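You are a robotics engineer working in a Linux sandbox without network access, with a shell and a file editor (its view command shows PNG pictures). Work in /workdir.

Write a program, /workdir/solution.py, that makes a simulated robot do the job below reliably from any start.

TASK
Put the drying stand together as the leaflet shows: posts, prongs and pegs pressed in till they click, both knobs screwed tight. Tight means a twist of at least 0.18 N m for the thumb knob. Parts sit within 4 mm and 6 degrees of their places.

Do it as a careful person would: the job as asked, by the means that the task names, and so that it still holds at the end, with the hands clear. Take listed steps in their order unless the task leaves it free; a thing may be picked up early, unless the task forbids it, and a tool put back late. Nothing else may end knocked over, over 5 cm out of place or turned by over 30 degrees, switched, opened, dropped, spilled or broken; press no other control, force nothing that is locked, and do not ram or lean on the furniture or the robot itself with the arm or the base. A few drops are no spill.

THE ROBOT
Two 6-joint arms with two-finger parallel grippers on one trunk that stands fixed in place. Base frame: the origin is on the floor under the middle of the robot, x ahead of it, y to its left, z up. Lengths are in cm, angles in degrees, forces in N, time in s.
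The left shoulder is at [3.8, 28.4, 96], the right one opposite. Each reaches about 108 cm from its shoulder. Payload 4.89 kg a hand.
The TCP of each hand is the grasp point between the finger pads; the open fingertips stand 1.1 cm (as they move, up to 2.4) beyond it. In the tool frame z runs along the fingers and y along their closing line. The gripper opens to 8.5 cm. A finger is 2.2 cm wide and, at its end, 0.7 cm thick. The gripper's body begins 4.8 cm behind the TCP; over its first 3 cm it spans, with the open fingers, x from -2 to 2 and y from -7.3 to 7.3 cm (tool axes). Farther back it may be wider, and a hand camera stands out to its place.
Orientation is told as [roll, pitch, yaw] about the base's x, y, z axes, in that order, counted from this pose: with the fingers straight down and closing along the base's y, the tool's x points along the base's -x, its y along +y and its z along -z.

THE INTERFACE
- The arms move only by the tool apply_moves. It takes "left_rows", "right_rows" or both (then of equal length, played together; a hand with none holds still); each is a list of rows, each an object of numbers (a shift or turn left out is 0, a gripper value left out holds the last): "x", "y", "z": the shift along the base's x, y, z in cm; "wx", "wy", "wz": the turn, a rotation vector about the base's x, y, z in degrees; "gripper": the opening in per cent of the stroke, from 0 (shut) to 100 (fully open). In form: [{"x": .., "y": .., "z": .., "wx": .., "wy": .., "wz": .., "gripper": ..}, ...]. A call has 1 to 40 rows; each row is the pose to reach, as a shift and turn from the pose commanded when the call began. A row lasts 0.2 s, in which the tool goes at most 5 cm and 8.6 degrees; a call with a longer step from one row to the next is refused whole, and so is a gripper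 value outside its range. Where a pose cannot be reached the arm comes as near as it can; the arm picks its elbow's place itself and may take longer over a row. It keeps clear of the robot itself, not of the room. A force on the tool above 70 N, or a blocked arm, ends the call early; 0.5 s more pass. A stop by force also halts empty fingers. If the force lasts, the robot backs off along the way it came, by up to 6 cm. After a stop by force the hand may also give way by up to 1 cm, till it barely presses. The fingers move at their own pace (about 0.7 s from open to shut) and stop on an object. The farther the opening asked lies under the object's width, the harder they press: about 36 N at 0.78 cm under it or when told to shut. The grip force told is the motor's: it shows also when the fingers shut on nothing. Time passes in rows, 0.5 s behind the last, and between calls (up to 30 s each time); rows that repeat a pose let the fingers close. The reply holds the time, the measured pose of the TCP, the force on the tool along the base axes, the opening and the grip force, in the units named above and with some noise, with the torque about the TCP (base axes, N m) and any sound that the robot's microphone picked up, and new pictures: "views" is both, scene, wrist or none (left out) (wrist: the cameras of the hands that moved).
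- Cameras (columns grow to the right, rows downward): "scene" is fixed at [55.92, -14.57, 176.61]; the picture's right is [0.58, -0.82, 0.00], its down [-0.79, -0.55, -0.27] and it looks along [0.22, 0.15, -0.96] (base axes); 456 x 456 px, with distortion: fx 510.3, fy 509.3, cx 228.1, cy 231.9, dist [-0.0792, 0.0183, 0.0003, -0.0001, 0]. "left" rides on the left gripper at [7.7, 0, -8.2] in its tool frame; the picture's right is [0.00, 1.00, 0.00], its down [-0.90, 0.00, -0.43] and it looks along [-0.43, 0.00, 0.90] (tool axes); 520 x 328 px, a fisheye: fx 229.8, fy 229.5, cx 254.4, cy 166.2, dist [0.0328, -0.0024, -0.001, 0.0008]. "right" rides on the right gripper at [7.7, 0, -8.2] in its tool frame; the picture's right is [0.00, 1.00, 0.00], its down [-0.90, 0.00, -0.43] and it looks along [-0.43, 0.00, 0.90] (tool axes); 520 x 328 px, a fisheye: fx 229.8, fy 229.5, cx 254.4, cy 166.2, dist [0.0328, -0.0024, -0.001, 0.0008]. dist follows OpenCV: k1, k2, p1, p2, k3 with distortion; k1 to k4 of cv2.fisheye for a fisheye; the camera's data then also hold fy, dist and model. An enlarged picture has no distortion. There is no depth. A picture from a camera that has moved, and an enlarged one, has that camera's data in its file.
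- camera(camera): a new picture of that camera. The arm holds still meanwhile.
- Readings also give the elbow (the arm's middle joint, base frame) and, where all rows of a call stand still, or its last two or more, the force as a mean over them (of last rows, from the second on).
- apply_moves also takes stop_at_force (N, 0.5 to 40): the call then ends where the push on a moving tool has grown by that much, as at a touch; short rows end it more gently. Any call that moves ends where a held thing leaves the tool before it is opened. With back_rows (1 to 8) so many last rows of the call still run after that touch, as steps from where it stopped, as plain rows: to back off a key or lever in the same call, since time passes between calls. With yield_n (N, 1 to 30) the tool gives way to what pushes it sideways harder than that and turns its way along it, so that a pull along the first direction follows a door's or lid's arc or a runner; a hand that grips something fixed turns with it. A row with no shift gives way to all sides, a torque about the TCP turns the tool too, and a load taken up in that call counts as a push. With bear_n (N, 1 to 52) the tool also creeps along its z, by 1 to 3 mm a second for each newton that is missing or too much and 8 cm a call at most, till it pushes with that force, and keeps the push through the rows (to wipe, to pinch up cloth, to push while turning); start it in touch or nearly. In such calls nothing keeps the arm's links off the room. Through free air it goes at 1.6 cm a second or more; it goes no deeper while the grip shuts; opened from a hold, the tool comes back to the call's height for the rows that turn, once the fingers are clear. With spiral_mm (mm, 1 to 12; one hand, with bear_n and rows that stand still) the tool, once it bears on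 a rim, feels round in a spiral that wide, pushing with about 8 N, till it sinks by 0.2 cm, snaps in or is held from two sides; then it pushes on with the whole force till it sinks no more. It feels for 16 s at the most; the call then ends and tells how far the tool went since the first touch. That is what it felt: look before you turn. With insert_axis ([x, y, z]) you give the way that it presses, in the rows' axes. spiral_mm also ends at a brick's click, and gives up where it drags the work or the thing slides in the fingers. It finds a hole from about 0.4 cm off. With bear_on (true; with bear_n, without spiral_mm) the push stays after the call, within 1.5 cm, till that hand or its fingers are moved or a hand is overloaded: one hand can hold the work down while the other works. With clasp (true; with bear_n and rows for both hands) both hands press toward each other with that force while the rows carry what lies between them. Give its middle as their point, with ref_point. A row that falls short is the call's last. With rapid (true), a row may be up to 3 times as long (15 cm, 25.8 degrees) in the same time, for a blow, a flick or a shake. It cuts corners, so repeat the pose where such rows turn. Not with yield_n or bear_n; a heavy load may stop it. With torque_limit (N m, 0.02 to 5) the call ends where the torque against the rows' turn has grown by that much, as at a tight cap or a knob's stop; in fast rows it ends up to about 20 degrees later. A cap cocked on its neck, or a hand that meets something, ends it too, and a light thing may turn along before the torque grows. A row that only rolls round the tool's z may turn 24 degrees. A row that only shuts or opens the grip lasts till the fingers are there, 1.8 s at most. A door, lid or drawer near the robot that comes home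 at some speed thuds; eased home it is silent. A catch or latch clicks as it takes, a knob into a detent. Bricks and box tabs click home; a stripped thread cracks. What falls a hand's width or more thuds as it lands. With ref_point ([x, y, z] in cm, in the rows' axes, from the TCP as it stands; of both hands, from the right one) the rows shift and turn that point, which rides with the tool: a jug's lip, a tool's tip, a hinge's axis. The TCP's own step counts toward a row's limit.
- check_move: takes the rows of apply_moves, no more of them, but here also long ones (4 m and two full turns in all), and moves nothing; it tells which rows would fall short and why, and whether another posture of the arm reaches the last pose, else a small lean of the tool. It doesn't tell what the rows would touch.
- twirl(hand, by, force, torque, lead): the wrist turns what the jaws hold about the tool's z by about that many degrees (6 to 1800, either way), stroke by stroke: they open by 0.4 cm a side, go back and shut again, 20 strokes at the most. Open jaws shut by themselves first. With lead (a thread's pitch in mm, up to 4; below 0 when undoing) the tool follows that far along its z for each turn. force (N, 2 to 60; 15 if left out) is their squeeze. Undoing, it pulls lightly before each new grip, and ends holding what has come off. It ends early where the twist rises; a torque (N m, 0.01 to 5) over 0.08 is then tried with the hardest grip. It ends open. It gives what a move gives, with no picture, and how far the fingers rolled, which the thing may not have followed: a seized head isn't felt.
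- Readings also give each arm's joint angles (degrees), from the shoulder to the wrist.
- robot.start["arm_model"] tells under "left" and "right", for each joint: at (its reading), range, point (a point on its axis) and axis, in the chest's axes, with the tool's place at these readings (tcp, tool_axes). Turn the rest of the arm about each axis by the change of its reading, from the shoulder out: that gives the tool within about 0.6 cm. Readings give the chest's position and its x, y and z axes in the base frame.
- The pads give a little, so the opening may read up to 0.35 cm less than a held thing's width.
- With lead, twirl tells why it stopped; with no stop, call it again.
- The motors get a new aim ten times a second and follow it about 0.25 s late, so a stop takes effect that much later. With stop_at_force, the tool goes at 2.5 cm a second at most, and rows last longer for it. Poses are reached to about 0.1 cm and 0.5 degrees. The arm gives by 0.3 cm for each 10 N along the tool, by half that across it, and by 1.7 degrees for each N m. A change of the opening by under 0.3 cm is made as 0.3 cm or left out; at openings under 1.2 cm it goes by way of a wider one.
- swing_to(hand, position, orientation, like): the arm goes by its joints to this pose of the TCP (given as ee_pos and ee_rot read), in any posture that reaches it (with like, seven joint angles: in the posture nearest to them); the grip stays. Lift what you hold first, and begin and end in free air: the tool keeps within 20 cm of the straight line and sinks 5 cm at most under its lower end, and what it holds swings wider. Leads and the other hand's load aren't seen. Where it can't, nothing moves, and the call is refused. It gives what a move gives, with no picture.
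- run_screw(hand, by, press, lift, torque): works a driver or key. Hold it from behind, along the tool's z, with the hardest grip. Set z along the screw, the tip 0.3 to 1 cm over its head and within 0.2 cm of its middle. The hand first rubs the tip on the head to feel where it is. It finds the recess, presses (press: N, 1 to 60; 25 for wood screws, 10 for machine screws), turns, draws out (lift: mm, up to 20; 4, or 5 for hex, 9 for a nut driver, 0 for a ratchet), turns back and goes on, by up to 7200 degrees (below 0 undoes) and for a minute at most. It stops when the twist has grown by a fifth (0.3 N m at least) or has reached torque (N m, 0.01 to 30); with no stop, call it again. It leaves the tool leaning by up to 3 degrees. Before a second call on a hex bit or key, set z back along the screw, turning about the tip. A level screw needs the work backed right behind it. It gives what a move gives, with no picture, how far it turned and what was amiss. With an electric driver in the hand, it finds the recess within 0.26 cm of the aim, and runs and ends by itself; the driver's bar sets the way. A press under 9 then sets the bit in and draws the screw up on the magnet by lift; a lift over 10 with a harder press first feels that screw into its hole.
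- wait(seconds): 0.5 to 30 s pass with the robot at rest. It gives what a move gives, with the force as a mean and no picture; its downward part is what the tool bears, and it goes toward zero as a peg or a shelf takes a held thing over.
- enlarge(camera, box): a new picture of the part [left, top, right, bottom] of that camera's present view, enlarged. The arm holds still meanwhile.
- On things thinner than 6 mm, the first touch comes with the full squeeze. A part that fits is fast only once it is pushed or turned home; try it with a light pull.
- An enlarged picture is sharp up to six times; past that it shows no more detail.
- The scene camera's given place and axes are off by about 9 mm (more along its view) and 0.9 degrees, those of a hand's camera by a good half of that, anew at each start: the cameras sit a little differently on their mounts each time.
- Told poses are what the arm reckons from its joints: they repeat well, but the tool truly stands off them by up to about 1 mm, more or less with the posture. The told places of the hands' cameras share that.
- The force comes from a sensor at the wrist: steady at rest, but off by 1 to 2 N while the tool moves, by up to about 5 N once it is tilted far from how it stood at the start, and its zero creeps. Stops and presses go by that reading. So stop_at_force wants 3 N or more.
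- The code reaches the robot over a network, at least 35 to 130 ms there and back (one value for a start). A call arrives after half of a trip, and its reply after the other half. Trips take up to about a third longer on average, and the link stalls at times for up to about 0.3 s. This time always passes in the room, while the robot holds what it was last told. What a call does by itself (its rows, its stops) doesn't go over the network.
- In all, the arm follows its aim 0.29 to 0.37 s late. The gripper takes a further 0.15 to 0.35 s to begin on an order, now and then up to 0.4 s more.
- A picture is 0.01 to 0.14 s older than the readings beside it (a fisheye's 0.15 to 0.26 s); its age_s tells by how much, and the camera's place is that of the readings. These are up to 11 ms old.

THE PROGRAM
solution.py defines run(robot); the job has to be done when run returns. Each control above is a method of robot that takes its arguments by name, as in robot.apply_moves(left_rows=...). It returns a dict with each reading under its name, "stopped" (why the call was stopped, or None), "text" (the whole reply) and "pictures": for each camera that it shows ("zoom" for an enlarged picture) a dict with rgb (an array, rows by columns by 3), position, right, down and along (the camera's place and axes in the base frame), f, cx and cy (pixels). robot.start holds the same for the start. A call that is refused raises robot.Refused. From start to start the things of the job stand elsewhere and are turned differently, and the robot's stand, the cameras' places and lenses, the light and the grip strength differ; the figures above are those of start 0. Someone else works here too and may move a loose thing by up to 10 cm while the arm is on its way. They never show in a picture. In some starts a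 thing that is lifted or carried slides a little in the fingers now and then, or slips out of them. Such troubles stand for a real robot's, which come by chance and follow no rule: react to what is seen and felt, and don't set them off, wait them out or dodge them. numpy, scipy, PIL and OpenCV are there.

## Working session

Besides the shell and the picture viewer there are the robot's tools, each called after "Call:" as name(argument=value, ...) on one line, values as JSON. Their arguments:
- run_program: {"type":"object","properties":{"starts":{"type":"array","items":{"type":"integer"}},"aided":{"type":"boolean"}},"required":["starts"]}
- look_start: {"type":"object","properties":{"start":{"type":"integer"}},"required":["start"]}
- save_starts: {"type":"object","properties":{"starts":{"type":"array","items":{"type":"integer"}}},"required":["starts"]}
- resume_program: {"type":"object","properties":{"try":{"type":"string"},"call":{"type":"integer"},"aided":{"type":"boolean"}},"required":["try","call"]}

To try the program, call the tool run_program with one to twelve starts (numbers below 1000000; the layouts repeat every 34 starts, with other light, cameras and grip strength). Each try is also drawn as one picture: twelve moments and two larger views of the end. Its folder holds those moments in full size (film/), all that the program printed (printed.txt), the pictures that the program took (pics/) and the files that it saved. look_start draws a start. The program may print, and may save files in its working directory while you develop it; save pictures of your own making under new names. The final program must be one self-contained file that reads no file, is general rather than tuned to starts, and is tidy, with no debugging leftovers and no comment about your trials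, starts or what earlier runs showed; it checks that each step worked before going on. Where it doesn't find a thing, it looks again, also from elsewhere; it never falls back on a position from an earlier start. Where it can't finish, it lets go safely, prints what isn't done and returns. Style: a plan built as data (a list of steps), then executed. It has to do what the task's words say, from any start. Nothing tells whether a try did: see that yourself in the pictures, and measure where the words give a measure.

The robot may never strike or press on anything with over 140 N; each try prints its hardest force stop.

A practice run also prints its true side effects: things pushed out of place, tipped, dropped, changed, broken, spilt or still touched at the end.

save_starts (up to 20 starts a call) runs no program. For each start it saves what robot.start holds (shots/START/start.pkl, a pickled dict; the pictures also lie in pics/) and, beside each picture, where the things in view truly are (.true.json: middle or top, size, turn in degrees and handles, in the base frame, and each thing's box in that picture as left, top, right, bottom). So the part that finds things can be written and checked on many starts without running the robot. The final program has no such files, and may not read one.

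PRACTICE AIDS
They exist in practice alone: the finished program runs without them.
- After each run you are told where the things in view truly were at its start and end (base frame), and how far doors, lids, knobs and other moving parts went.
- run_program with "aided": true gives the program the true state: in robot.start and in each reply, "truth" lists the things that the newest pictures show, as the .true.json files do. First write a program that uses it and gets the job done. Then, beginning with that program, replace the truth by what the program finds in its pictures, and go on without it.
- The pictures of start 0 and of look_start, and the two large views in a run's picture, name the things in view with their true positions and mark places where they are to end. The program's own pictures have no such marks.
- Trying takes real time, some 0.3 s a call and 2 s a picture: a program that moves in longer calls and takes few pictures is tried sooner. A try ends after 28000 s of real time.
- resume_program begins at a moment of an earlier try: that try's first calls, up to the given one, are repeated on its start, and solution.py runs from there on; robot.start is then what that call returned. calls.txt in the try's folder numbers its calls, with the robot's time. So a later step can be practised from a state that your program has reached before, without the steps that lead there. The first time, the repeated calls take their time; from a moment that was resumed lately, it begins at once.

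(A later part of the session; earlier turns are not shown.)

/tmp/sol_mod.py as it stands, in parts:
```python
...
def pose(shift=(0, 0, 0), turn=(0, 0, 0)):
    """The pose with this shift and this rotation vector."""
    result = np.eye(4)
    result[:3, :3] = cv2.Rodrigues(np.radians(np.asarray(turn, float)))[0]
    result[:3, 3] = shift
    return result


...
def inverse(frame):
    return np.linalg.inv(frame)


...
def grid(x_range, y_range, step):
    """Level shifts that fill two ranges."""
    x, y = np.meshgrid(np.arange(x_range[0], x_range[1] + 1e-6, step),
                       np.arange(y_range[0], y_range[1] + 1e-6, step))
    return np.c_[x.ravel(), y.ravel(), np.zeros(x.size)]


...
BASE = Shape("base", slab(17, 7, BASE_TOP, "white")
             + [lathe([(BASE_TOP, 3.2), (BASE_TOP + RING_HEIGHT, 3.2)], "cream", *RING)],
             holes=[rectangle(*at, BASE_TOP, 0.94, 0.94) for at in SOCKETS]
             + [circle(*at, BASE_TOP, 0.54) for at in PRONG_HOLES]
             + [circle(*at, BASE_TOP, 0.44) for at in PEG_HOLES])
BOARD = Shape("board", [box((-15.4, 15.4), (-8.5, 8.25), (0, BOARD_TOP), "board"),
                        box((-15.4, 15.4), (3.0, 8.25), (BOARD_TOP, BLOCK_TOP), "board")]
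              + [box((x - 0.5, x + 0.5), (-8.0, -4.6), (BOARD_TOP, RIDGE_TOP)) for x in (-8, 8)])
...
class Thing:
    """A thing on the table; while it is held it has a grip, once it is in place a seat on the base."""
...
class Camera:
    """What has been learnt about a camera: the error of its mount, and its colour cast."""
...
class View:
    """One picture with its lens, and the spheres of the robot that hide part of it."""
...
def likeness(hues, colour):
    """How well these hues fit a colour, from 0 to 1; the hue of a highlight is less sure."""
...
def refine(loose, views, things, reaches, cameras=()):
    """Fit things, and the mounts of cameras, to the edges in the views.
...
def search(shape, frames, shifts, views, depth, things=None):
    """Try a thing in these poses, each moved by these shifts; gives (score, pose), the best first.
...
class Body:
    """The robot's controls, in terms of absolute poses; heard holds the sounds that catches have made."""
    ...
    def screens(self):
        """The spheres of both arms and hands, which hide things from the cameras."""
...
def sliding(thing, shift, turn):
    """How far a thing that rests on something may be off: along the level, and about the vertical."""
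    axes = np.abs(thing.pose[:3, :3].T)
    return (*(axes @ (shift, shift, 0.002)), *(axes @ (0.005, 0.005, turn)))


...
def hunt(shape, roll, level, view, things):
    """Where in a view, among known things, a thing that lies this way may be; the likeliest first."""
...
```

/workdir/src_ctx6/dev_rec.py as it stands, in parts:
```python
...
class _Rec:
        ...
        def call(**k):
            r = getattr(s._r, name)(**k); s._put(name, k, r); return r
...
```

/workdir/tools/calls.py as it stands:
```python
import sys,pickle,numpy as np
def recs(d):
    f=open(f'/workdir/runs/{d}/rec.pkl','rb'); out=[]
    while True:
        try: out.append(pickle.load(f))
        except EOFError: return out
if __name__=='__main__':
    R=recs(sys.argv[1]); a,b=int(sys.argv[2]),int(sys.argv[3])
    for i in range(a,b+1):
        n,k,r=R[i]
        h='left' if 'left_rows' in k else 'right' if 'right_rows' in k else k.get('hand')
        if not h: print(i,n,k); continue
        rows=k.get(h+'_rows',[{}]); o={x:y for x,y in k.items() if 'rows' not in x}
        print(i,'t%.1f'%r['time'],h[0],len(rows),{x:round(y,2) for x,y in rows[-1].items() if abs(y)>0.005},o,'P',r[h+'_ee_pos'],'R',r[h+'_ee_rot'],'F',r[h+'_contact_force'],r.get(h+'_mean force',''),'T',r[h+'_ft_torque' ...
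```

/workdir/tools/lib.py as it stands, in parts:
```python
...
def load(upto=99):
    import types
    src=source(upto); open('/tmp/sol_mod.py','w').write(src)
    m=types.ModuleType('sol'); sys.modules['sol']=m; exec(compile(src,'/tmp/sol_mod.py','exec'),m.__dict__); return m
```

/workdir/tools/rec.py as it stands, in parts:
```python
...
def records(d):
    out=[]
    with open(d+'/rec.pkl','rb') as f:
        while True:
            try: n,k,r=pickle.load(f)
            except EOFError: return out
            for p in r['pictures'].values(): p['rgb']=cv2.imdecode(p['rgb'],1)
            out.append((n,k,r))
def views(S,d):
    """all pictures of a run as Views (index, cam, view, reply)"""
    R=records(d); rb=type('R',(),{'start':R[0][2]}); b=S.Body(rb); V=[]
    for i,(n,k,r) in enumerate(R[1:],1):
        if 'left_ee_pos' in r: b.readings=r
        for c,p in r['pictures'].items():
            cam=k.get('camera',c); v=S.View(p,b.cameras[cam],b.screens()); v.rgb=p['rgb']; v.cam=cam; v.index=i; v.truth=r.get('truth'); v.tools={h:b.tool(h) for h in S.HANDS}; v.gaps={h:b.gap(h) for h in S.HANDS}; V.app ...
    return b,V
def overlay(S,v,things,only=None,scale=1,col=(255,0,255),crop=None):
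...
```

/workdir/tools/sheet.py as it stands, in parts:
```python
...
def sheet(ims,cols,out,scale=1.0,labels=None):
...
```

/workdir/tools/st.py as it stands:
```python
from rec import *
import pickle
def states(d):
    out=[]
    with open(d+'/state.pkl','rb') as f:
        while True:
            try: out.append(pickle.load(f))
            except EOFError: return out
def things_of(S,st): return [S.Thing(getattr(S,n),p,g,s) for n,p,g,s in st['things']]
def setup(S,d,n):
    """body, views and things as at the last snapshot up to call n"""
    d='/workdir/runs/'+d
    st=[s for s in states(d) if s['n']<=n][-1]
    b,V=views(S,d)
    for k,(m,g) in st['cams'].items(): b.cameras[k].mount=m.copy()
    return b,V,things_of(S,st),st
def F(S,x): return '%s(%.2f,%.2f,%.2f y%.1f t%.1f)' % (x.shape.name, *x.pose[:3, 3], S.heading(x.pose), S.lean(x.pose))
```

View /workdir/pics/sheet.png

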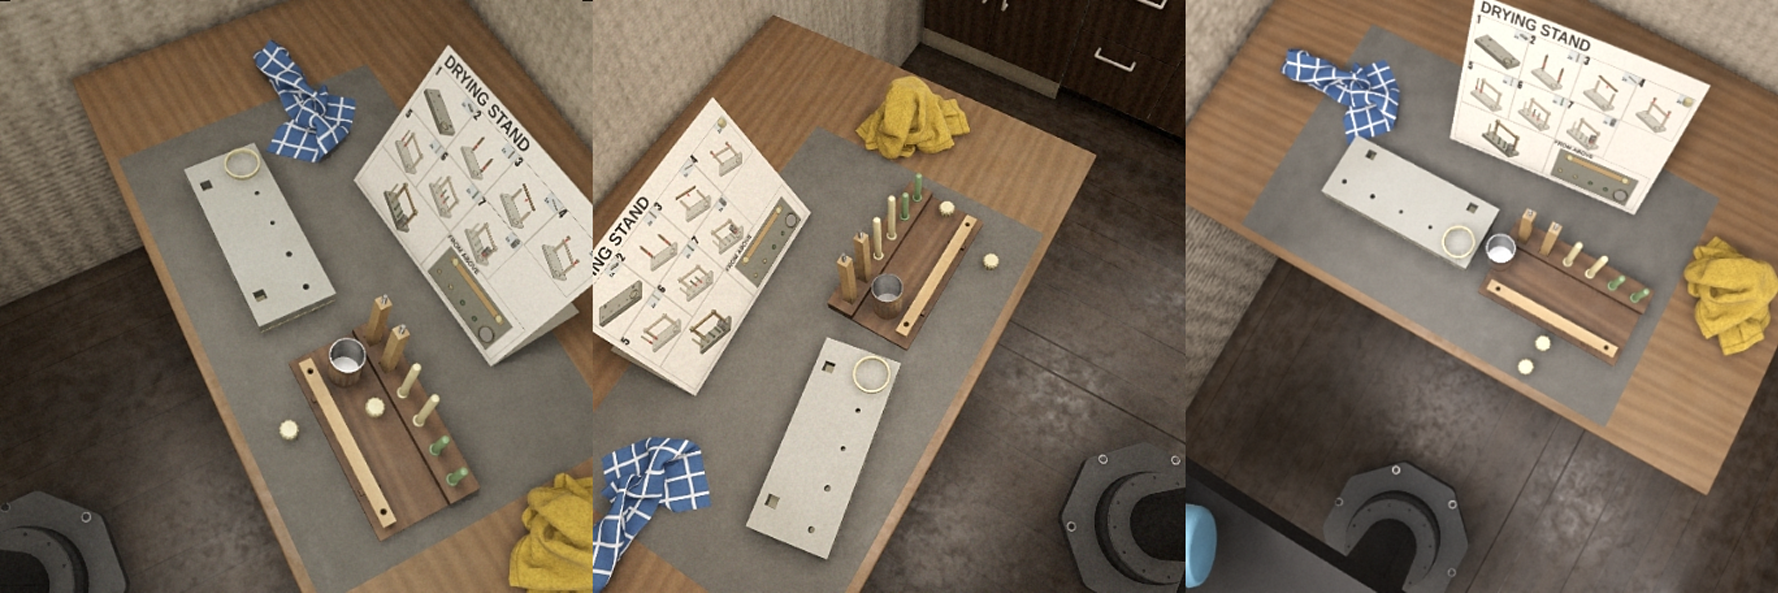

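```bash
cd /workdir/tools; cat > t40.py <<'E'
from st import *
import time
S=load(); globals().update({k:v for k,v in vars(S).items() if not k.startswith('__')})
ims=[]
for s,bp in ((86,(79.24,27.54,88.9)),(87,(77.19,30.26,-80)),(89,(83.43,29.85,-90))):
    R=records(f'/workdir/runs/023_start{s}')[:8]
    b=Body(type('R',(),{'start':R[0][2]})); b.readings=R[4][2] if 'left_ee_pos' in R[4][2] else R[3][2]
    pic=[r for n,k,r in R[1:] if 'scene' in r['pictures']][0]
    v=View(pic['pictures']['scene'],Camera(),b.screens()); v.rgb=pic['pictures']['scene']['rgb']
    base=Thing(BASE,pose((*bp[:2],74),(0,0,bp[2])))
    T=[o for o in pic['truth'] if 'board' in o['name']]; print(s,T[0]['centre'])
    t=time.time(); C=hunt(BOARD,0,0.0,v,[base]); print([F(S,c) for c in C],time.time()-t)
    tb=Thing(BOARD,pose((*T[0]['centre'][:2],74),(0,0,-90)))
    r=search(BOARD,[tb.pose],grid((-4,4),(-4,4),.8),[v],.8)[0]; tb.pose=r[1]; print('true',r[0],F(S,tb),refine({tb:np.maximum(sliding(tb,1,3),.5)},[v],[base],np.array([2,1,.5,.4])*.8))
    for c in C: print(search(BOARD,[c.pose],grid((-1.6,1.6),(-1.6,1.6),.8),[v],.8)[0][0],end=' ')
    m=likeness(v.hues,'board'); ims.append(np.uint8(np.dstack([m]*3)*255)); ims.append(overlay(S,v,C+[tb],[tb]))
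sheet(ims,4,'/workdir/pics/sheet.png',1)
E
python t40.py
```

```text
Traceback (most recent call last):
  File "/workdir/tools/t40.py", line 11, in <module>
    T=[o for o in pic['truth'] if 'board' in o['name']]; print(s,T[0]['centre'])
                                                                 ~^^^
IndexError: list index out of range
```

View /workdir/pics/sheet.png

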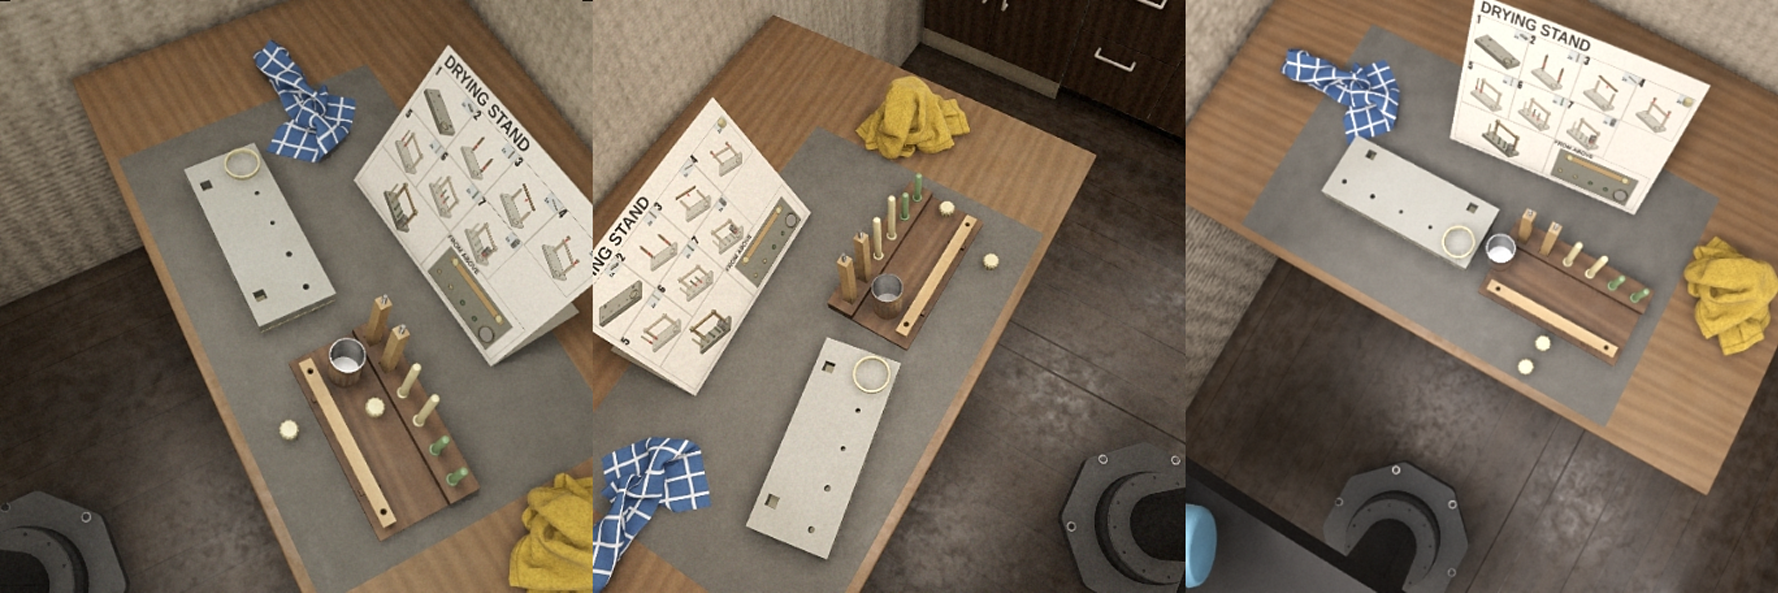

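```bash
cd /workdir/tools; grep -n "def _true" -A3 ../src/dev_rec.py | head -3; python - <<'E'
from st import *
R=records('/workdir/runs/023_start86')[:8]
print([o['name'] for o in R[0][2]['truth']])
E
sed -i "s/if 'board' in o\['name'\]/if o['name'].endswith('board') or 'tray' in o['name']/; s/T=\[o for o in pic\['truth'\]/T=[o for o in R[0][2]['truth']/" t40.py; python t40.py
```

```text
25:def _true(t):
26-    c = [o for o in REC.truth or [] if o['name'].endswith(t.shape.name)]
27-    if not c: return ''
['drying stand base', 'cloth rail', 'chopstick holder', 'wooden post', 'thumb knob', 'wooden post', 'thumb knob', 'bottle prong', 'bottle prong', 'glass peg', 'glass peg', 'yellow t-shirt', 'parts board']
86 [82.5, -11.5, 75.3]
['board(81.59,-13.12,74.46 y-90.3 t0.1)', 'board(94.89,-41.26,74.00 y179.5 t0.0)', 'board(91.55,-41.23,74.00 y179.5 t0.0)', 'board(97.89,-41.28,73.99 y179.5 t0.0)', 'board(87.37,-41.20,73.99 y179.5 t0.0)', 'board(74.89,-19.98,74.42 y-0.7 t0.1)'] 6.089902639389038
true 0.5523267925047578 board(81.70,-13.10,74.00 y-90.0 t0.0) {Thing(shape=Shape(name='board', solids=[Solid(corners=array([[-15.4 ,  -8.5 ,   0.  ],
       [-15.4 ,  -8.5 ,   0.8 ],
       [-15.4 ,   8.25,   0.  ],
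       [-15.4 ,   8.25,   0.8 ],
       [ 15.4 ,  -8.5 ,   0.  ],
       [ 15.4 ,  -8.5 ,   0.8 ],
       [ 15.4 ,   8.25,   0.  ],
       [ 15.4 ,   8.25,   0.8 ]]), frame=array([[ 1.   ,  0.   ,  0.   ,  0.   ],
       [ 0.   ,  1.   ,  0.   , -0.125],
       [ 0.   ,  0.   ,  1.   ,  0.4  ],
       [ 0.   ,  0.   ,  0.   ,  1.   ]]), half=array([15.4  ,  8.375,  0.4  ]), is_round=False, colour='board'), Solid(corners=array([[-15.4 ,   3.  ,   0.8 ],
       [-15.4 ,   3.  ,   2.6 ],
       [-15.4 ,   8.25,   0.8 ],
       [-15.4 ,   8.25,   2.6 ],
       [ 15.4 ,   3.  ,   0.8 ],
       [ 15.4 ,   3.  ,   2.6 ],
       [ 15.4 ,   8.25,   0.8 ],
       [ 15.4 ,   8.25,   2.6 ]]), frame=array([[1.   , 0.   , 0.   , 0.   ],
       [0.   , 1.   , 0.   , 5.625],
       [0.   , 0.   , 1.   , 1.7  ],
       [0.   , 0.   , 0.   , 1.   ]]), half=array([15.4  ,  2.625,  0.9  ]), is_round=False, colour='board'), Solid(corners=array([[-8.5, -8. ,  0.8],
       [-8.5, -8. ,  1.8],
       [-8.5, -4.6,  0.8],
       [-8.5, -4.6,  1.8],
       [-7.5, -8. ,  0.8],
       [-7.5, -8. ,  1.8],
       [-7.5, -4.6,  0.8],
       [-7.5, -4.6,  1.8]]), frame=array([[ 1. ,  0. ,  0. , -8. ],
       [ 0. ,  1. ,  0. , -6.3],
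       [ 0. ,  0. ,  1. ,  1.3],
       [ 0. ,  0. ,  0. ,  1. ]]), half=array([0.5, 1.7, 0.5]), is_round=False, colour=None), Solid(corners=array([[ 7.5, -8. ,  0.8],
       [ 7.5, -8. ,  1.8],
       [ 7.5, -4.6,  0.8],
       [ 7.5, -4.6,  1.8],
       [ 8.5, -8. ,  0.8],
       [ 8.5, -8. ,  1.8],
       [ 8.5, -4.6,  0.8],
       [ 8.5, -4.6,  1.8]]), frame=array([[ 1. ,  0. ,  0. ,  8. ],
       [ 0. ,  1. ,  0. , -6.3],
       [ 0. ,  0. ,  1. ,  1.3],
       [ 0. ,  0. ,  0. ,  1. ]]), half=array([0.5, 1.7, 0.5]), is_round=False, colour=None)], width=0.0, symmetry=1, lying=90.0, holes=[], rims=[], spheres=None), pose=array([[-5.83043679e-03,  9.99982866e-01,  5.23063570e-04,
         8.15893693e+01],
       [-9.99981872e-01, -5.82964261e-03, -1.50721940e-03,
        -1.31154370e+01],
       [-1.50414431e-03, -5.31841835e-04,  9.99998727e-01,
         7.44511188e+01],
       [ 0.00000000e+00,  0.00000000e+00,  0.00000000e+00,
         1.00000000e+00]]), grip=None, seat=None): np.float64(0.613579553612602)}
0.5314658383591563 0.3152060890784755 0.30132557354250245 0.33687279757495536 0.27188772731576105 0.3573210312063035 Traceback (most recent call last):
  File "/workdir/tools/t40.py", line 11, in <module>
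    T=[o for o in R[0][2]['truth'] if o['name'].endswith('board') or 'tray' in o['name']]; print(s,T[0]['centre'])
                                                                                                   ~^^^
IndexError: list index out of range
```

```bash
cd /workdir; grep -n "return sorted((thing" -A1 runs/023_start86/solution.py; python tools/calls.py 023_start86 22 30 | cut -c1-170; python tools/calls.py 023_start87 22 28 | cut -c1-170;  python tools/calls.py 023_start89 22 54 | grep -v camera| cut -c1-170
```

```text
1482:    return sorted((thing for thing in spotted if shares[thing] > 0.4),
1483-                  key=lambda thing: -shares[thing] - 2 * spotted[thing])
22 camera {'camera': 'right'}
23 t62.0 r 20 {'x': 23.2, 'y': -62.52, 'z': 1.69, 'wx': 20.42, 'wy': -5.72, 'wz': -67.01} {} P [89.76, -45.5, 101.54] R [0.0, -19.8, 40.6] F [0.9, -1.2, -0.9]  T [0.17, 0
24 camera {'camera': 'right'}
25 t65.6 r 14 {'x': -0.07, 'y': 8.47, 'wz': -80.0} {} P [89.73, -37.03, 101.59] R [-0.3, -20.2, -39.2] F [1.4, -0.4, 0.1]  T [0.04, 0.2, -0.03] g 3.07  
26 camera {'camera': 'right'}
27 t70.5 r 17 {'x': -11.03, 'y': 18.16, 'z': -1.57, 'wz': 100.34} {} P [78.68, -18.87, 99.96] R [0.0, -20.1, 61.0] F [0.2, -1.5, -0.7]  T [0.21, 0.01, 0.06] g 3.07  
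28 camera {'camera': 'right'}
29 t74.8 r 17 {'x': -3.01, 'y': 7.92, 'wz': -80.0} {} P [75.65, -10.92, 100.03] R [0.1, -19.9, -19.0] F [1.4, -0.9, -0.3]  T [0.1, 0.19, 0.04] g 3.07  
30 camera {'camera': 'right'}
22 camera {'camera': 'right'}
23 t64.0 r 23 {'x': -21.26, 'y': -67.03, 'z': 7.66, 'wz': -111.27} {} P [41.97, -46.95, 108.05] R [0.1, -0.2, 0.0] F [0.2, 0.2, 0.2]  T [0.0, 0.03, 0.02] g 3.09  
24 t67.4 l 13 {'x': 19.63, 'y': -31.45, 'z': -6.34, 'wx': 3.23, 'wy': -19.83, 'wz': 18.32} {} P [61.65, 15.54, 101.64] R [0.0, -19.9, 18.6] F [1.4, -0.7, 0.0]  T [0.12, 0
25 camera {'camera': 'left'}
26 t71.1 l 14 {'x': 3.1, 'y': 7.88, 'wz': -80.0} {} P [64.77, 23.45, 101.61] R [-0.2, -19.9, -61.3] F [0.8, -0.3, -0.1]  T [0.04, 0.09, -0.02] g 3.09  
27 camera {'camera': 'left'}
28 t83.7 l 14 {'x': 7.93, 'y': -31.29, 'z': -9.5, 'wx': -0.85, 'wy': -1.98, 'wz': 76.61} {} P [72.63, -7.79, 92.16] R [0.0, -21.9, 14.8] F [1.6, -0.9, -0.2]  T [0.13, 0.2
23 t60.4 r 18 {'x': -3.53, 'y': -56.1, 'z': 0.93, 'wx': 20.37, 'wy': -5.02, 'wz': -60.78} {} P [64.35, -40.63, 101.45] R [0.0, -19.9, 45.7] F [0.6, -0.1, 0.6]  T [0.0, 0.
25 t63.9 r 14 {'x': -0.8, 'y': 8.43, 'wz': -80.0} {} P [63.5, -32.22, 101.5] R [0.1, -20.1, -34.6] F [0.7, -1.0, 0.2]  T [0.13, 0.08, 0.02] g 3.17  
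27 t68.2 r 14 {'x': 7.92, 'y': -8.33, 'z': 0.2, 'wz': 79.49} {} P [71.48, -40.54, 101.65] R [0.1, -20.1, 45.0] F [0.4, 0.3, 0.5]  T [-0.06, 0.07, -0.04] g 3.17  
29 t71.7 r 14 {'x': -0.73, 'y': 8.44, 'wz': -80.0} {} P [70.74, -32.12, 101.7] R [-0.2, -19.9, -35.1] F [0.5, -0.8, -0.2]  T [0.08, 0.06, 0.01] g 3.17  
31 t76.0 r 14 {'x': -6.98, 'y': -15.0, 'z': 0.02, 'wz': 74.15} {} P [63.75, -47.07, 101.7] R [-0.2, -19.9, 39.2] F [0.3, -0.2, 0.0]  T [0.04, 0.06, -0.03] g 3.17  
33 t79.6 r 14 {'x': 0.14, 'y': 8.47, 'wz': -80.0} {} P [63.9, -38.68, 101.67] R [-0.1, -20.0, -41.1] F [-0.3, -0.7, 0.0]  T [0.07, -0.06, 0.02] g 3.17  
35 t82.9 r 10 {'x': -21.88, 'y': -8.31, 'z': 6.28, 'wx': 7.14, 'wy': 19.14, 'wz': 40.49} {} P [42.07, -46.94, 107.96] R [0.1, 0.0, 0.1] F [0.2, 0.3, 0.3]  T [-0.02, 0.04,
37 t91.4 r 10 {'x': 22.34, 'y': 6.32, 'z': -6.46, 'wx': 7.93, 'wy': -18.94, 'wz': 44.99} {} P [64.35, -40.64, 101.51] R [0.0, -20.2, 45.6] F [-0.1, -0.6, -0.1]  T [0.1, 0
39 t94.9 r 14 {'x': -0.81, 'y': 8.43, 'wz': -80.0} {} P [63.59, -32.2, 101.48] R [0.1, -20.0, -34.7] F [-0.4, -1.0, 0.1]  T [0.12, -0.06, 0.04] g 3.17  
41 t99.2 r 14 {'x': 7.89, 'y': -8.62, 'wz': 79.24} {} P [71.42, -40.82, 101.53] R [0.0, -20.2, 44.8] F [0.0, 0.2, 0.1]  T [0.0, 0.02, -0.04] g 3.17  
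43 t102.8 r 14 {'x': -0.69, 'y': 8.44, 'wz': -80.0} {} P [70.73, -32.41, 101.54] R [0.1, -20.0, -35.3] F [0.2, -0.8, 0.0]  T [0.08, 0.02, -0.01] g 3.17  
45 t107.7 r 17 {'x': -3.8, 'y': 18.37, 'z': -1.64, 'wz': 103.56} {} P [66.94, -14.08, 99.85] R [0.2, -19.9, 68.3] F [0.1, -0.5, -0.1]  T [0.1, 0.0, -0.02] g 3.17  
47 t111.9 r 17 {'x': -4.01, 'y': 7.46, 'wz': -80.0} {} P [62.93, -6.54, 99.88] R [0.0, -20.0, -11.6] F [-0.1, -0.8, 0.1]  T [0.1, -0.01, 0.01] g 3.17  
49 t115.5 r 11 {'x': 21.72, 'y': -21.29, 'z': 1.2, 'wx': 0.27, 'wy': 20.12, 'wz': 21.69} {} P [84.66, -27.89, 101.08] R [-0.1, 0.2, 10.3] F [-0.2, 0.1, -0.1]  T [0.0, -0.
51 t123.8 r 11 {'x': -5.05, 'y': 15.03, 'z': -1.18, 'wx': 12.62, 'wy': -16.49, 'wz': 53.93} {} P [79.63, -12.77, 99.9] R [0.0, -19.8, 64.6] F [0.1, 0.1, -0.3]  T [0.01, 0
53 t127.8 r 16 {'x': -3.54, 'y': 7.7, 'wz': -80.0} {} P [76.08, -5.1, 99.9] R [0.2, -19.8, -15.5] F [0.5, -0.9, 0.1]  T [0.11, 0.05, 0.0] g 3.17  
```

```bash
cd /workdir/tools; sed -i "s/    T=\[o for o in R.*/    T=[{'centre':{86:(82.5,-11.5),87:(82.5,-6.5),89:(82.5,-6.5)}[s]}]/; s/,refine({tb:np.maximum(sliding(tb,1,3),.5)},\[v\],\[base\],np.array(\[2,1,.5,.4\])\*.8))/,refine({tb:np.maximum(sliding(tb,1,3),.5)},[v],[base],np.array([2,1,.5,.4])*.8)[tb],v.camera.grey)/" t40.py; python t40.py
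```

```text
['board(81.59,-13.12,74.46 y-90.3 t0.1)', 'board(94.89,-41.26,74.00 y179.5 t0.0)', 'board(91.55,-41.23,74.00 y179.5 t0.0)', 'board(97.89,-41.28,73.99 y179.5 t0.0)', 'board(87.37,-41.20,73.99 y179.5 t0.0)', 'board(74.89,-19.98,74.42 y-0.7 t0.1)'] 5.900543928146362
true 0.5523267925047578 board(81.70,-13.10,74.00 y-90.0 t0.0) 0.613579553612602 [0.06236879 0.13725485]
0.5314658383591563 0.3152060890784755 0.30132557354250245 0.33687279757495536 0.27188772731576105 0.3573210312063035 ['board(67.87,17.80,74.02 y90.5 t0.0)', 'board(81.73,-5.63,73.68 y-89.1 t0.3)', 'board(68.09,21.34,74.05 y-89.5 t0.0)', 'board(68.17,12.13,73.95 y-89.4 t0.0)', 'board(75.18,1.26,74.26 y-179.5 t0.0)'] 5.824486255645752
true 0.4169045427382498 board(81.70,-5.70,74.00 y-90.0 t0.0) 0.4423830467440273 [0.09339824 0.14819841]
0.40638029870425424 0.4108746005119293 0.2505807263802783 0.27662143590214694 0.29734194157256766 ['board(68.96,-35.95,73.99 y89.2 t0.0)', 'board(76.12,-35.96,74.09 y-0.8 t0.0)', 'board(68.86,-43.05,74.00 y89.2 t0.1)', 'board(76.02,-42.94,74.07 y-0.9 t0.1)', 'board(87.00,-8.43,74.06 y-90.8 t0.0)'] 6.426601886749268
true 0.4822070052293823 board(83.30,-8.90,74.00 y-90.0 t0.0) 0.5461982270515434 [0.06712352 0.09071153]
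0.47743654693213455 0.3771171319279004 0.42344433426525646 0.3529405083834789 0.3035160985875498 
```

View /workdir/pics/sheet.png

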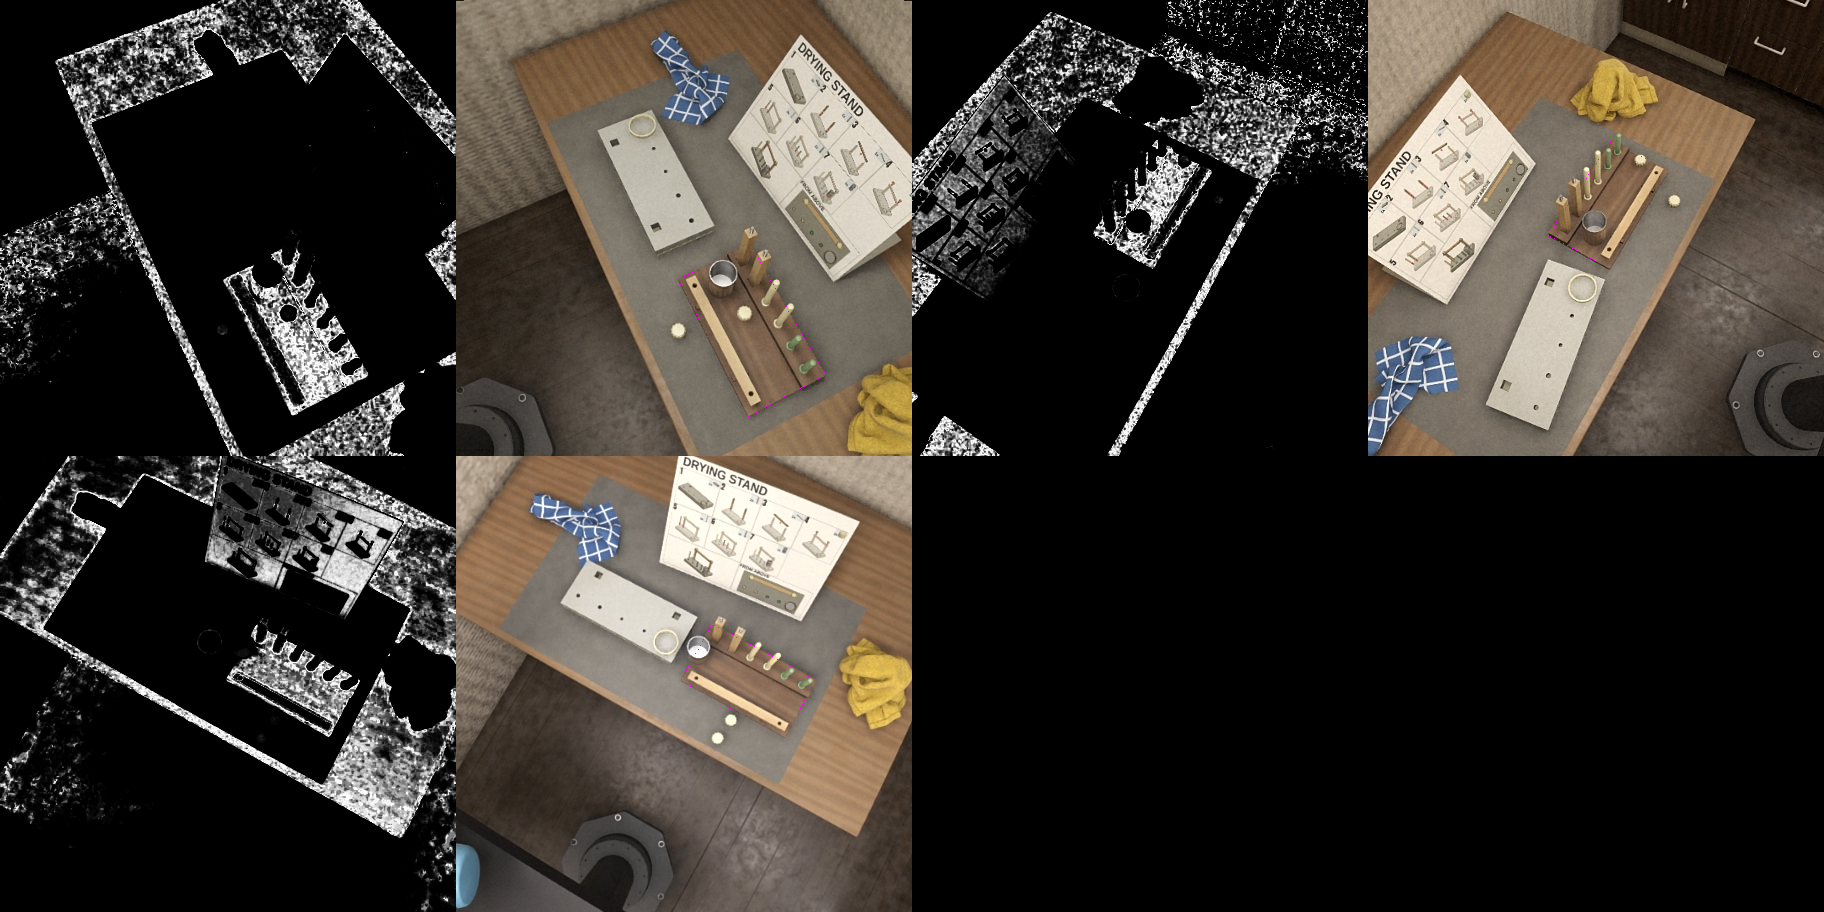

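```bash
cd /workdir; for s in 82 91; do echo == $s; awk '/DROPPED/{n++} n==1' runs/023_start$s/log.txt | grep -v "plan .* None" | head -42 | cut -c1-210; done
```

```text
== 82
88 t194 DROPPED post 2 7
88 t194 TROUBLE dropped
88 t194 == post 2
91 t199  review [base post leaflet rail holder knob knob]
91 t199   odd [post[83.5, 16.0, 74.9] y77 t90]
95 t214   board [0.31 0.65 0.08 0.76 0.02 0.02 0.93 0.93 0.91 0.90 0.74 0.77 0.97 0.96 0.94 0.95]
95 t214 found board(82.60,-1.47,74.00 y-90.2 t0.0) T[82.5, -1.5, 75.3] z74.0 y-90 t0 q [0.77 0.97 0.96 0.94 0.95]
102 t230   sits None 0.00 None base(75.34,34.55,74.00 y-69.6 t0.0) T[75.3, 34.5, 76.1] z74.0 y-69 t0
108 t247  measure post(92.50,17.32,75.69 y-81.8 t90.0) -> [0.76 post(76.12,14.91,74.90 y98.2 t90.0)]
108 t247 found post(76.12,14.91,74.90 y98.2 t90.0) T[83.5, 16.0, 74.9] z74.0 y77 t90 q [0.68 0.59 0.56 0.76 0.76]
108 t247  plan post [left 1.47 tilt 62.00 [-1.99 0.00 15.97]] 0.2s
108 t247  plan post [left 1.81 tilt 90.00 [-1.76 0.00 14.82]] 0.1s
108 t247  relay post(76.12,14.91,74.90 y98.2 t90.0) [left 1.81 post(68.00,-24.50,75.20 y180.0 t90.0)] 1.1s
114 t260   reach left post(76.07,14.95,74.90 y98.1 t90.0) T[83.5, 16.0, 74.9] z74.0 y77 t90 q [0.85 0.99] sweep 0.00
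115 t262   grip 28.80 1.82
117 t265   load a [0.85 0.91 0.93] dfoot [0.24 -0.04 0.13] rot [-0.07 -0.80 0.01] post(75.94,14.95,78.31 y98.0 t90.7) T[83.6, 16.0, 78.1] z77.2 y14 t90 gap 1.82
120 t270   load a [0.93 0.95 0.94] dfoot [-0.13 0.04 -0.01] rot [-0.10 0.55 0.01] post(67.96,-24.44,78.24 y179.7 t89.6) T[67.9, -16.7, 78.2] z77.2 y118 t91 gap 1.82
127 t285   down 4.00 -> -0.16 lat [0.02 -0.05] F [0.32 -0.23 0.96]
136 t302  measure post(68.02,-24.55,74.90 y179.8 t90.0) -> [0.89 post(68.02,-24.38,74.90 y179.7 t90.0)]
136 t302  plan post [left 1.47 tilt 62.00 [-1.99 0.00 15.97]] 0.2s
142 t315   reach left post(67.99,-24.32,74.90 y179.7 t90.0) T[68.0, -16.8, 74.9] z74.0 y89 t90 q [0.84 0.96] sweep 0.00
143 t317   grip 28.70 1.82
145 t320   load a [0.80 0.80 0.89] dfoot [0.30 -0.02 0.08] rot [-0.20 -0.83 0.01] post(67.95,-24.37,78.42 y179.5 t90.9) T[68.0, -16.8, 78.1] z77.2 y51 t90 gap 1.82
148 t326   load a [0.64 0.64 0.97] dfoot [-0.31 0.01 0.26] rot [0.05 0.94 -0.02] post(75.70,47.54,79.54 y20.5 t0.9) T[75.6, 47.5, 87.4] z77.9 y20 t179 gap 1.82
148 t326 TROUBLE the base is not where it was
148 t326 == post 2
152 t334  review [post leaflet rail holder knob knob board prong prong peg peg post]
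152 t334   odd [post[35.4, 47.0, 102.2] y0 t118]
160 t356 found base(75.31,34.51,74.00 y-69.5 t0.0) T[75.3, 34.5, 76.1] z74.0 y-69 t0 q [0.23 0.25 0.26 0.81 0.82]
164 t366   load a [0.97 0.64 0.97] dfoot [-0.03 -0.06 -0.01] rot [-0.07 0.08 -0.01] post(75.40,47.43,79.81 y20.7 t0.2) T[75.4, 47.4, 87.6] z78.1 y21 t180 gap 1.82
165 t368   lined q [0.86 0.00] base(75.25,34.49,74.00 y-69.5 t0.0) sweep 0.00 turn [-0.12 -0.05 -0.16]
168 t376   down 4.00 -> 1.66 lat [0.01 0.00] F [0.41 0.06 0.96]
169 t377   down 8.00 -> 1.66 lat [0.01 0.02] F [1.21 0.36 1.66]
172 t385   down 4.00 -> 1.68 lat [-0.00 -0.00] F [0.81 0.16 1.06]
173 t387   down 8.00 -> 1.68 lat [0.00 -0.01] F [1.21 0.56 1.46]
176 t393   down 4.00 -> 2.28 lat [0.04 0.01] F [0.61 -0.34 1.16]
177 t395   down 8.00 -> 2.27 lat [0.08 0.02] F [1.11 -0.14 1.76]
180 t401   down 4.00 -> 2.26 lat [-0.04 -0.09] F [0.61 0.06 1.46]
181 t403   down 8.00 -> 2.26 lat [-0.02 -0.08] F [1.31 -0.34 1.26]
184 t409   down 4.00 -> 2.28 lat [-0.04 0.10] F [0.41 -0.24 1.86]
185 t411   down 8.00 -> 2.28 lat [-0.00 0.10] F [0.61 0.16 1.26]
188 t417   down 4.00 -> 2.27 lat [0.05 -0.03] F [0.71 -0.34 1.26]
== 91
62 t148 DROPPED post 1 9
62 t148 TROUBLE dropped
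62 t148 == post 1
66 t156  review [base leaflet rail holder knob knob]
66 t156   odd [post[89.8, -2.9, 77.5] y-164 t90]
70 t170   board [0.63 0.11 0.51 0.08 0.88 0.79 0.84 0.76 0.71 0.82 0.61 0.57 0.96 0.98 0.95 0.96]
70 t170 found board(82.35,-11.58,74.00 y-90.1 t0.0) T[82.5, -11.5, 75.3] z74.0 y-90 t0 q [0.57 0.96 0.98 0.95 0.96]
76 t182   sits None 0.01 None base(80.87,23.30,74.00 y-85.0 t0.0) T[81.0, 23.4, 76.1] z74.0 y-85 t0
82 t199  measure post(68.94,-6.68,75.85 y13.3 t90.0) -> [0.49 post(68.96,-6.88,75.24 y13.4 t88.8)]
82 t199 found post(68.96,-6.88,75.24 y13.4 t88.8) T[87.7, -4.0, 84.3] z74.8 y-90 t0 q [0.37 0.37 0.49 0.28 0.30]
82 t199  relay post(68.96,-6.88,75.24 y13.4 t88.8) None 0.5s
82 t199  plan post [left 0.34 tilt 22.00 [-0.21 0.00 15.72]] 0.0s
86 t211   gone? knob 0.40
89 t217   reach left post(87.68,-4.00,74.80 y-0.1 t0.0) T[87.7, -4.0, 84.3] z74.8 y-90 t0 q [0.84 0.87] sweep 0.00
90 t218   grip 21.30 1.80
92 t221   load a [0.74 0.76 0.88] dfoot [-0.43 0.13 0.65] rot [0.43 1.72 0.01] post(88.08,-4.04,77.41 y-0.4 t1.7) T[87.7, -4.0, 87.5] z78.0 y-90 t0 gap 1.80
95 t224   load a [0.84 0.87 0.82] dfoot [-0.02 0.00 -0.10] rot [0.17 0.90 0.19] post(86.50,11.80,79.92 y4.6 t0.8) T[86.4, 11.8, 89.9] z80.4 y-85 t2 gap 1.80
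98 t229   lined q [0.93 0.62] base(80.91,23.41,74.00 y-84.8 t0.0) sweep 0.00 turn [0.12 0.03 -0.42]
101 t236   down 4.00 -> 2.08 lat [0.01 -0.03] F [-0.19 0.31 1.04]
102 t238   down 8.00 -> 2.07 lat [0.05 -0.05] F [0.51 0.21 1.14]
105 t244   down 4.00 -> 2.08 lat [-0.01 0.03] F [0.71 0.31 1.14]
106 t246   down 8.00 -> 2.08 lat [0.03 0.03] F [1.01 0.61 1.04]
109 t253   down 4.00 -> 2.07 lat [-0.05 -0.01] F [0.21 0.31 1.04]
110 t255   down 8.00 -> 2.06 lat [0.03 -0.03] F [-0.09 0.41 0.94]
113 t262   down 4.00 -> 2.07 lat [-0.03 0.00] F [0.21 0.11 0.84]
114 t264   down 8.00 -> 2.07 lat [0.01 0.01] F [0.81 0.21 0.74]
117 t270   down 4.00 -> 2.08 lat [-0.01 0.01] F [0.31 0.21 1.44]
118 t272   down 8.00 -> 2.07 lat [0.04 0.01] F [0.61 0.51 1.74]
121 t279   down 4.00 -> 2.06 lat [-0.04 0.01] F [-0.19 -0.09 1.24]
122 t281   down 8.00 -> 2.06 lat [0.00 0.01] F [0.81 0.11 1.24]
125 t288   down 4.00 -> 2.06 lat [0.01 0.01] F [0.01 0.21 1.34]
126 t290   down 8.00 -> 2.06 lat [0.06 0.02] F [0.51 0.11 1.34]
129 t297   down 4.00 -> 2.07 lat [-0.02 -0.01] F [0.21 0.51 1.84]
130 t299   down 8.00 -> 2.07 lat [0.02 -0.01] F [0.61 0.51 1.64]
131 t303 TROUBLE the post does not go in
131 t303 == post 1
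135 t306   load a [0.79 0.86 0.85] dfoot [0.48 -0.04 -0.24] rot [-0.17 -1.21 0.08] post(86.12,11.90,80.02 y5.0 t1.2) T[86.5, 11.9, 89.8] z80.3 y-85 t4 gap 1.80
138 t310   lined q [0.94 0.62] base(80.92,23.40,74.00 y-84.8 t0.0) sweep 0.00 turn [-0.05 0.10 -0.24]
141 t317   down 4.00 -> 2.28 lat [-0.01 -0.02] F [-0.12 -0.13 1.87]
142 t319   down 8.00 -> 2.27 lat [0.07 -0.02] F [0.18 -0.13 2.17]
145 t325   down 4.00 -> 2.30 lat [0.03 -0.01] F [-0.32 0.27 1.87]
146 t327   down 8.00 -> 2.29 lat [0.11 -0.01] F [0.48 0.07 1.97]
```

```bash
cd /workdir/tools; cat > t41.py <<'E'
# t41.py RUN n_state call... : overlay the state's things on pictures
from st import *
S=load(); run=sys.argv[1]; ims=[]; lab=[]
b,V=views(S,'/workdir/runs/'+run); ST=states('/workdir/runs/'+run)
for a in sys.argv[2:]:
    n=int(a); v=[v for v in V if v.index==n][0]
    st=([s for s in ST if s['n']>n] or ST[-1:])[0]; T=things_of(S,st)
    for k,(m,g) in st['cams'].items(): b.cameras[k].mount=m.copy()
    for h,i in st['held'].items():
        if T[i].grip is not None: T[i].pose=v.tools[h]@S.inverse(T[i].grip)
    ims.append(overlay(S,v,T,None,1 if v.model!='fisheye' else 1.3)); lab.append(a)
sheet(ims,3,'/workdir/pics/sheet.png',1,lab)
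E
python calls.py 023_start91 76 98 | grep -E "camera|enlarge" | tr '\n' ' '; python t41.py 023_start91 66 80 86 92 94 95
```

```text
76 camera {'camera': 'right'} 78 camera {'camera': 'right'} 80 camera {'camera': 'right'} 82 camera {'camera': 'right'} 86 camera {'camera': 'left'} 89 camera {'camera': 'left'} 92 camera {'camera': 'left'} 94 camera {'camera': 'left'} 95 enlarge {'camera': 'left', 'box': [198, 34, 292, 129]} 
```

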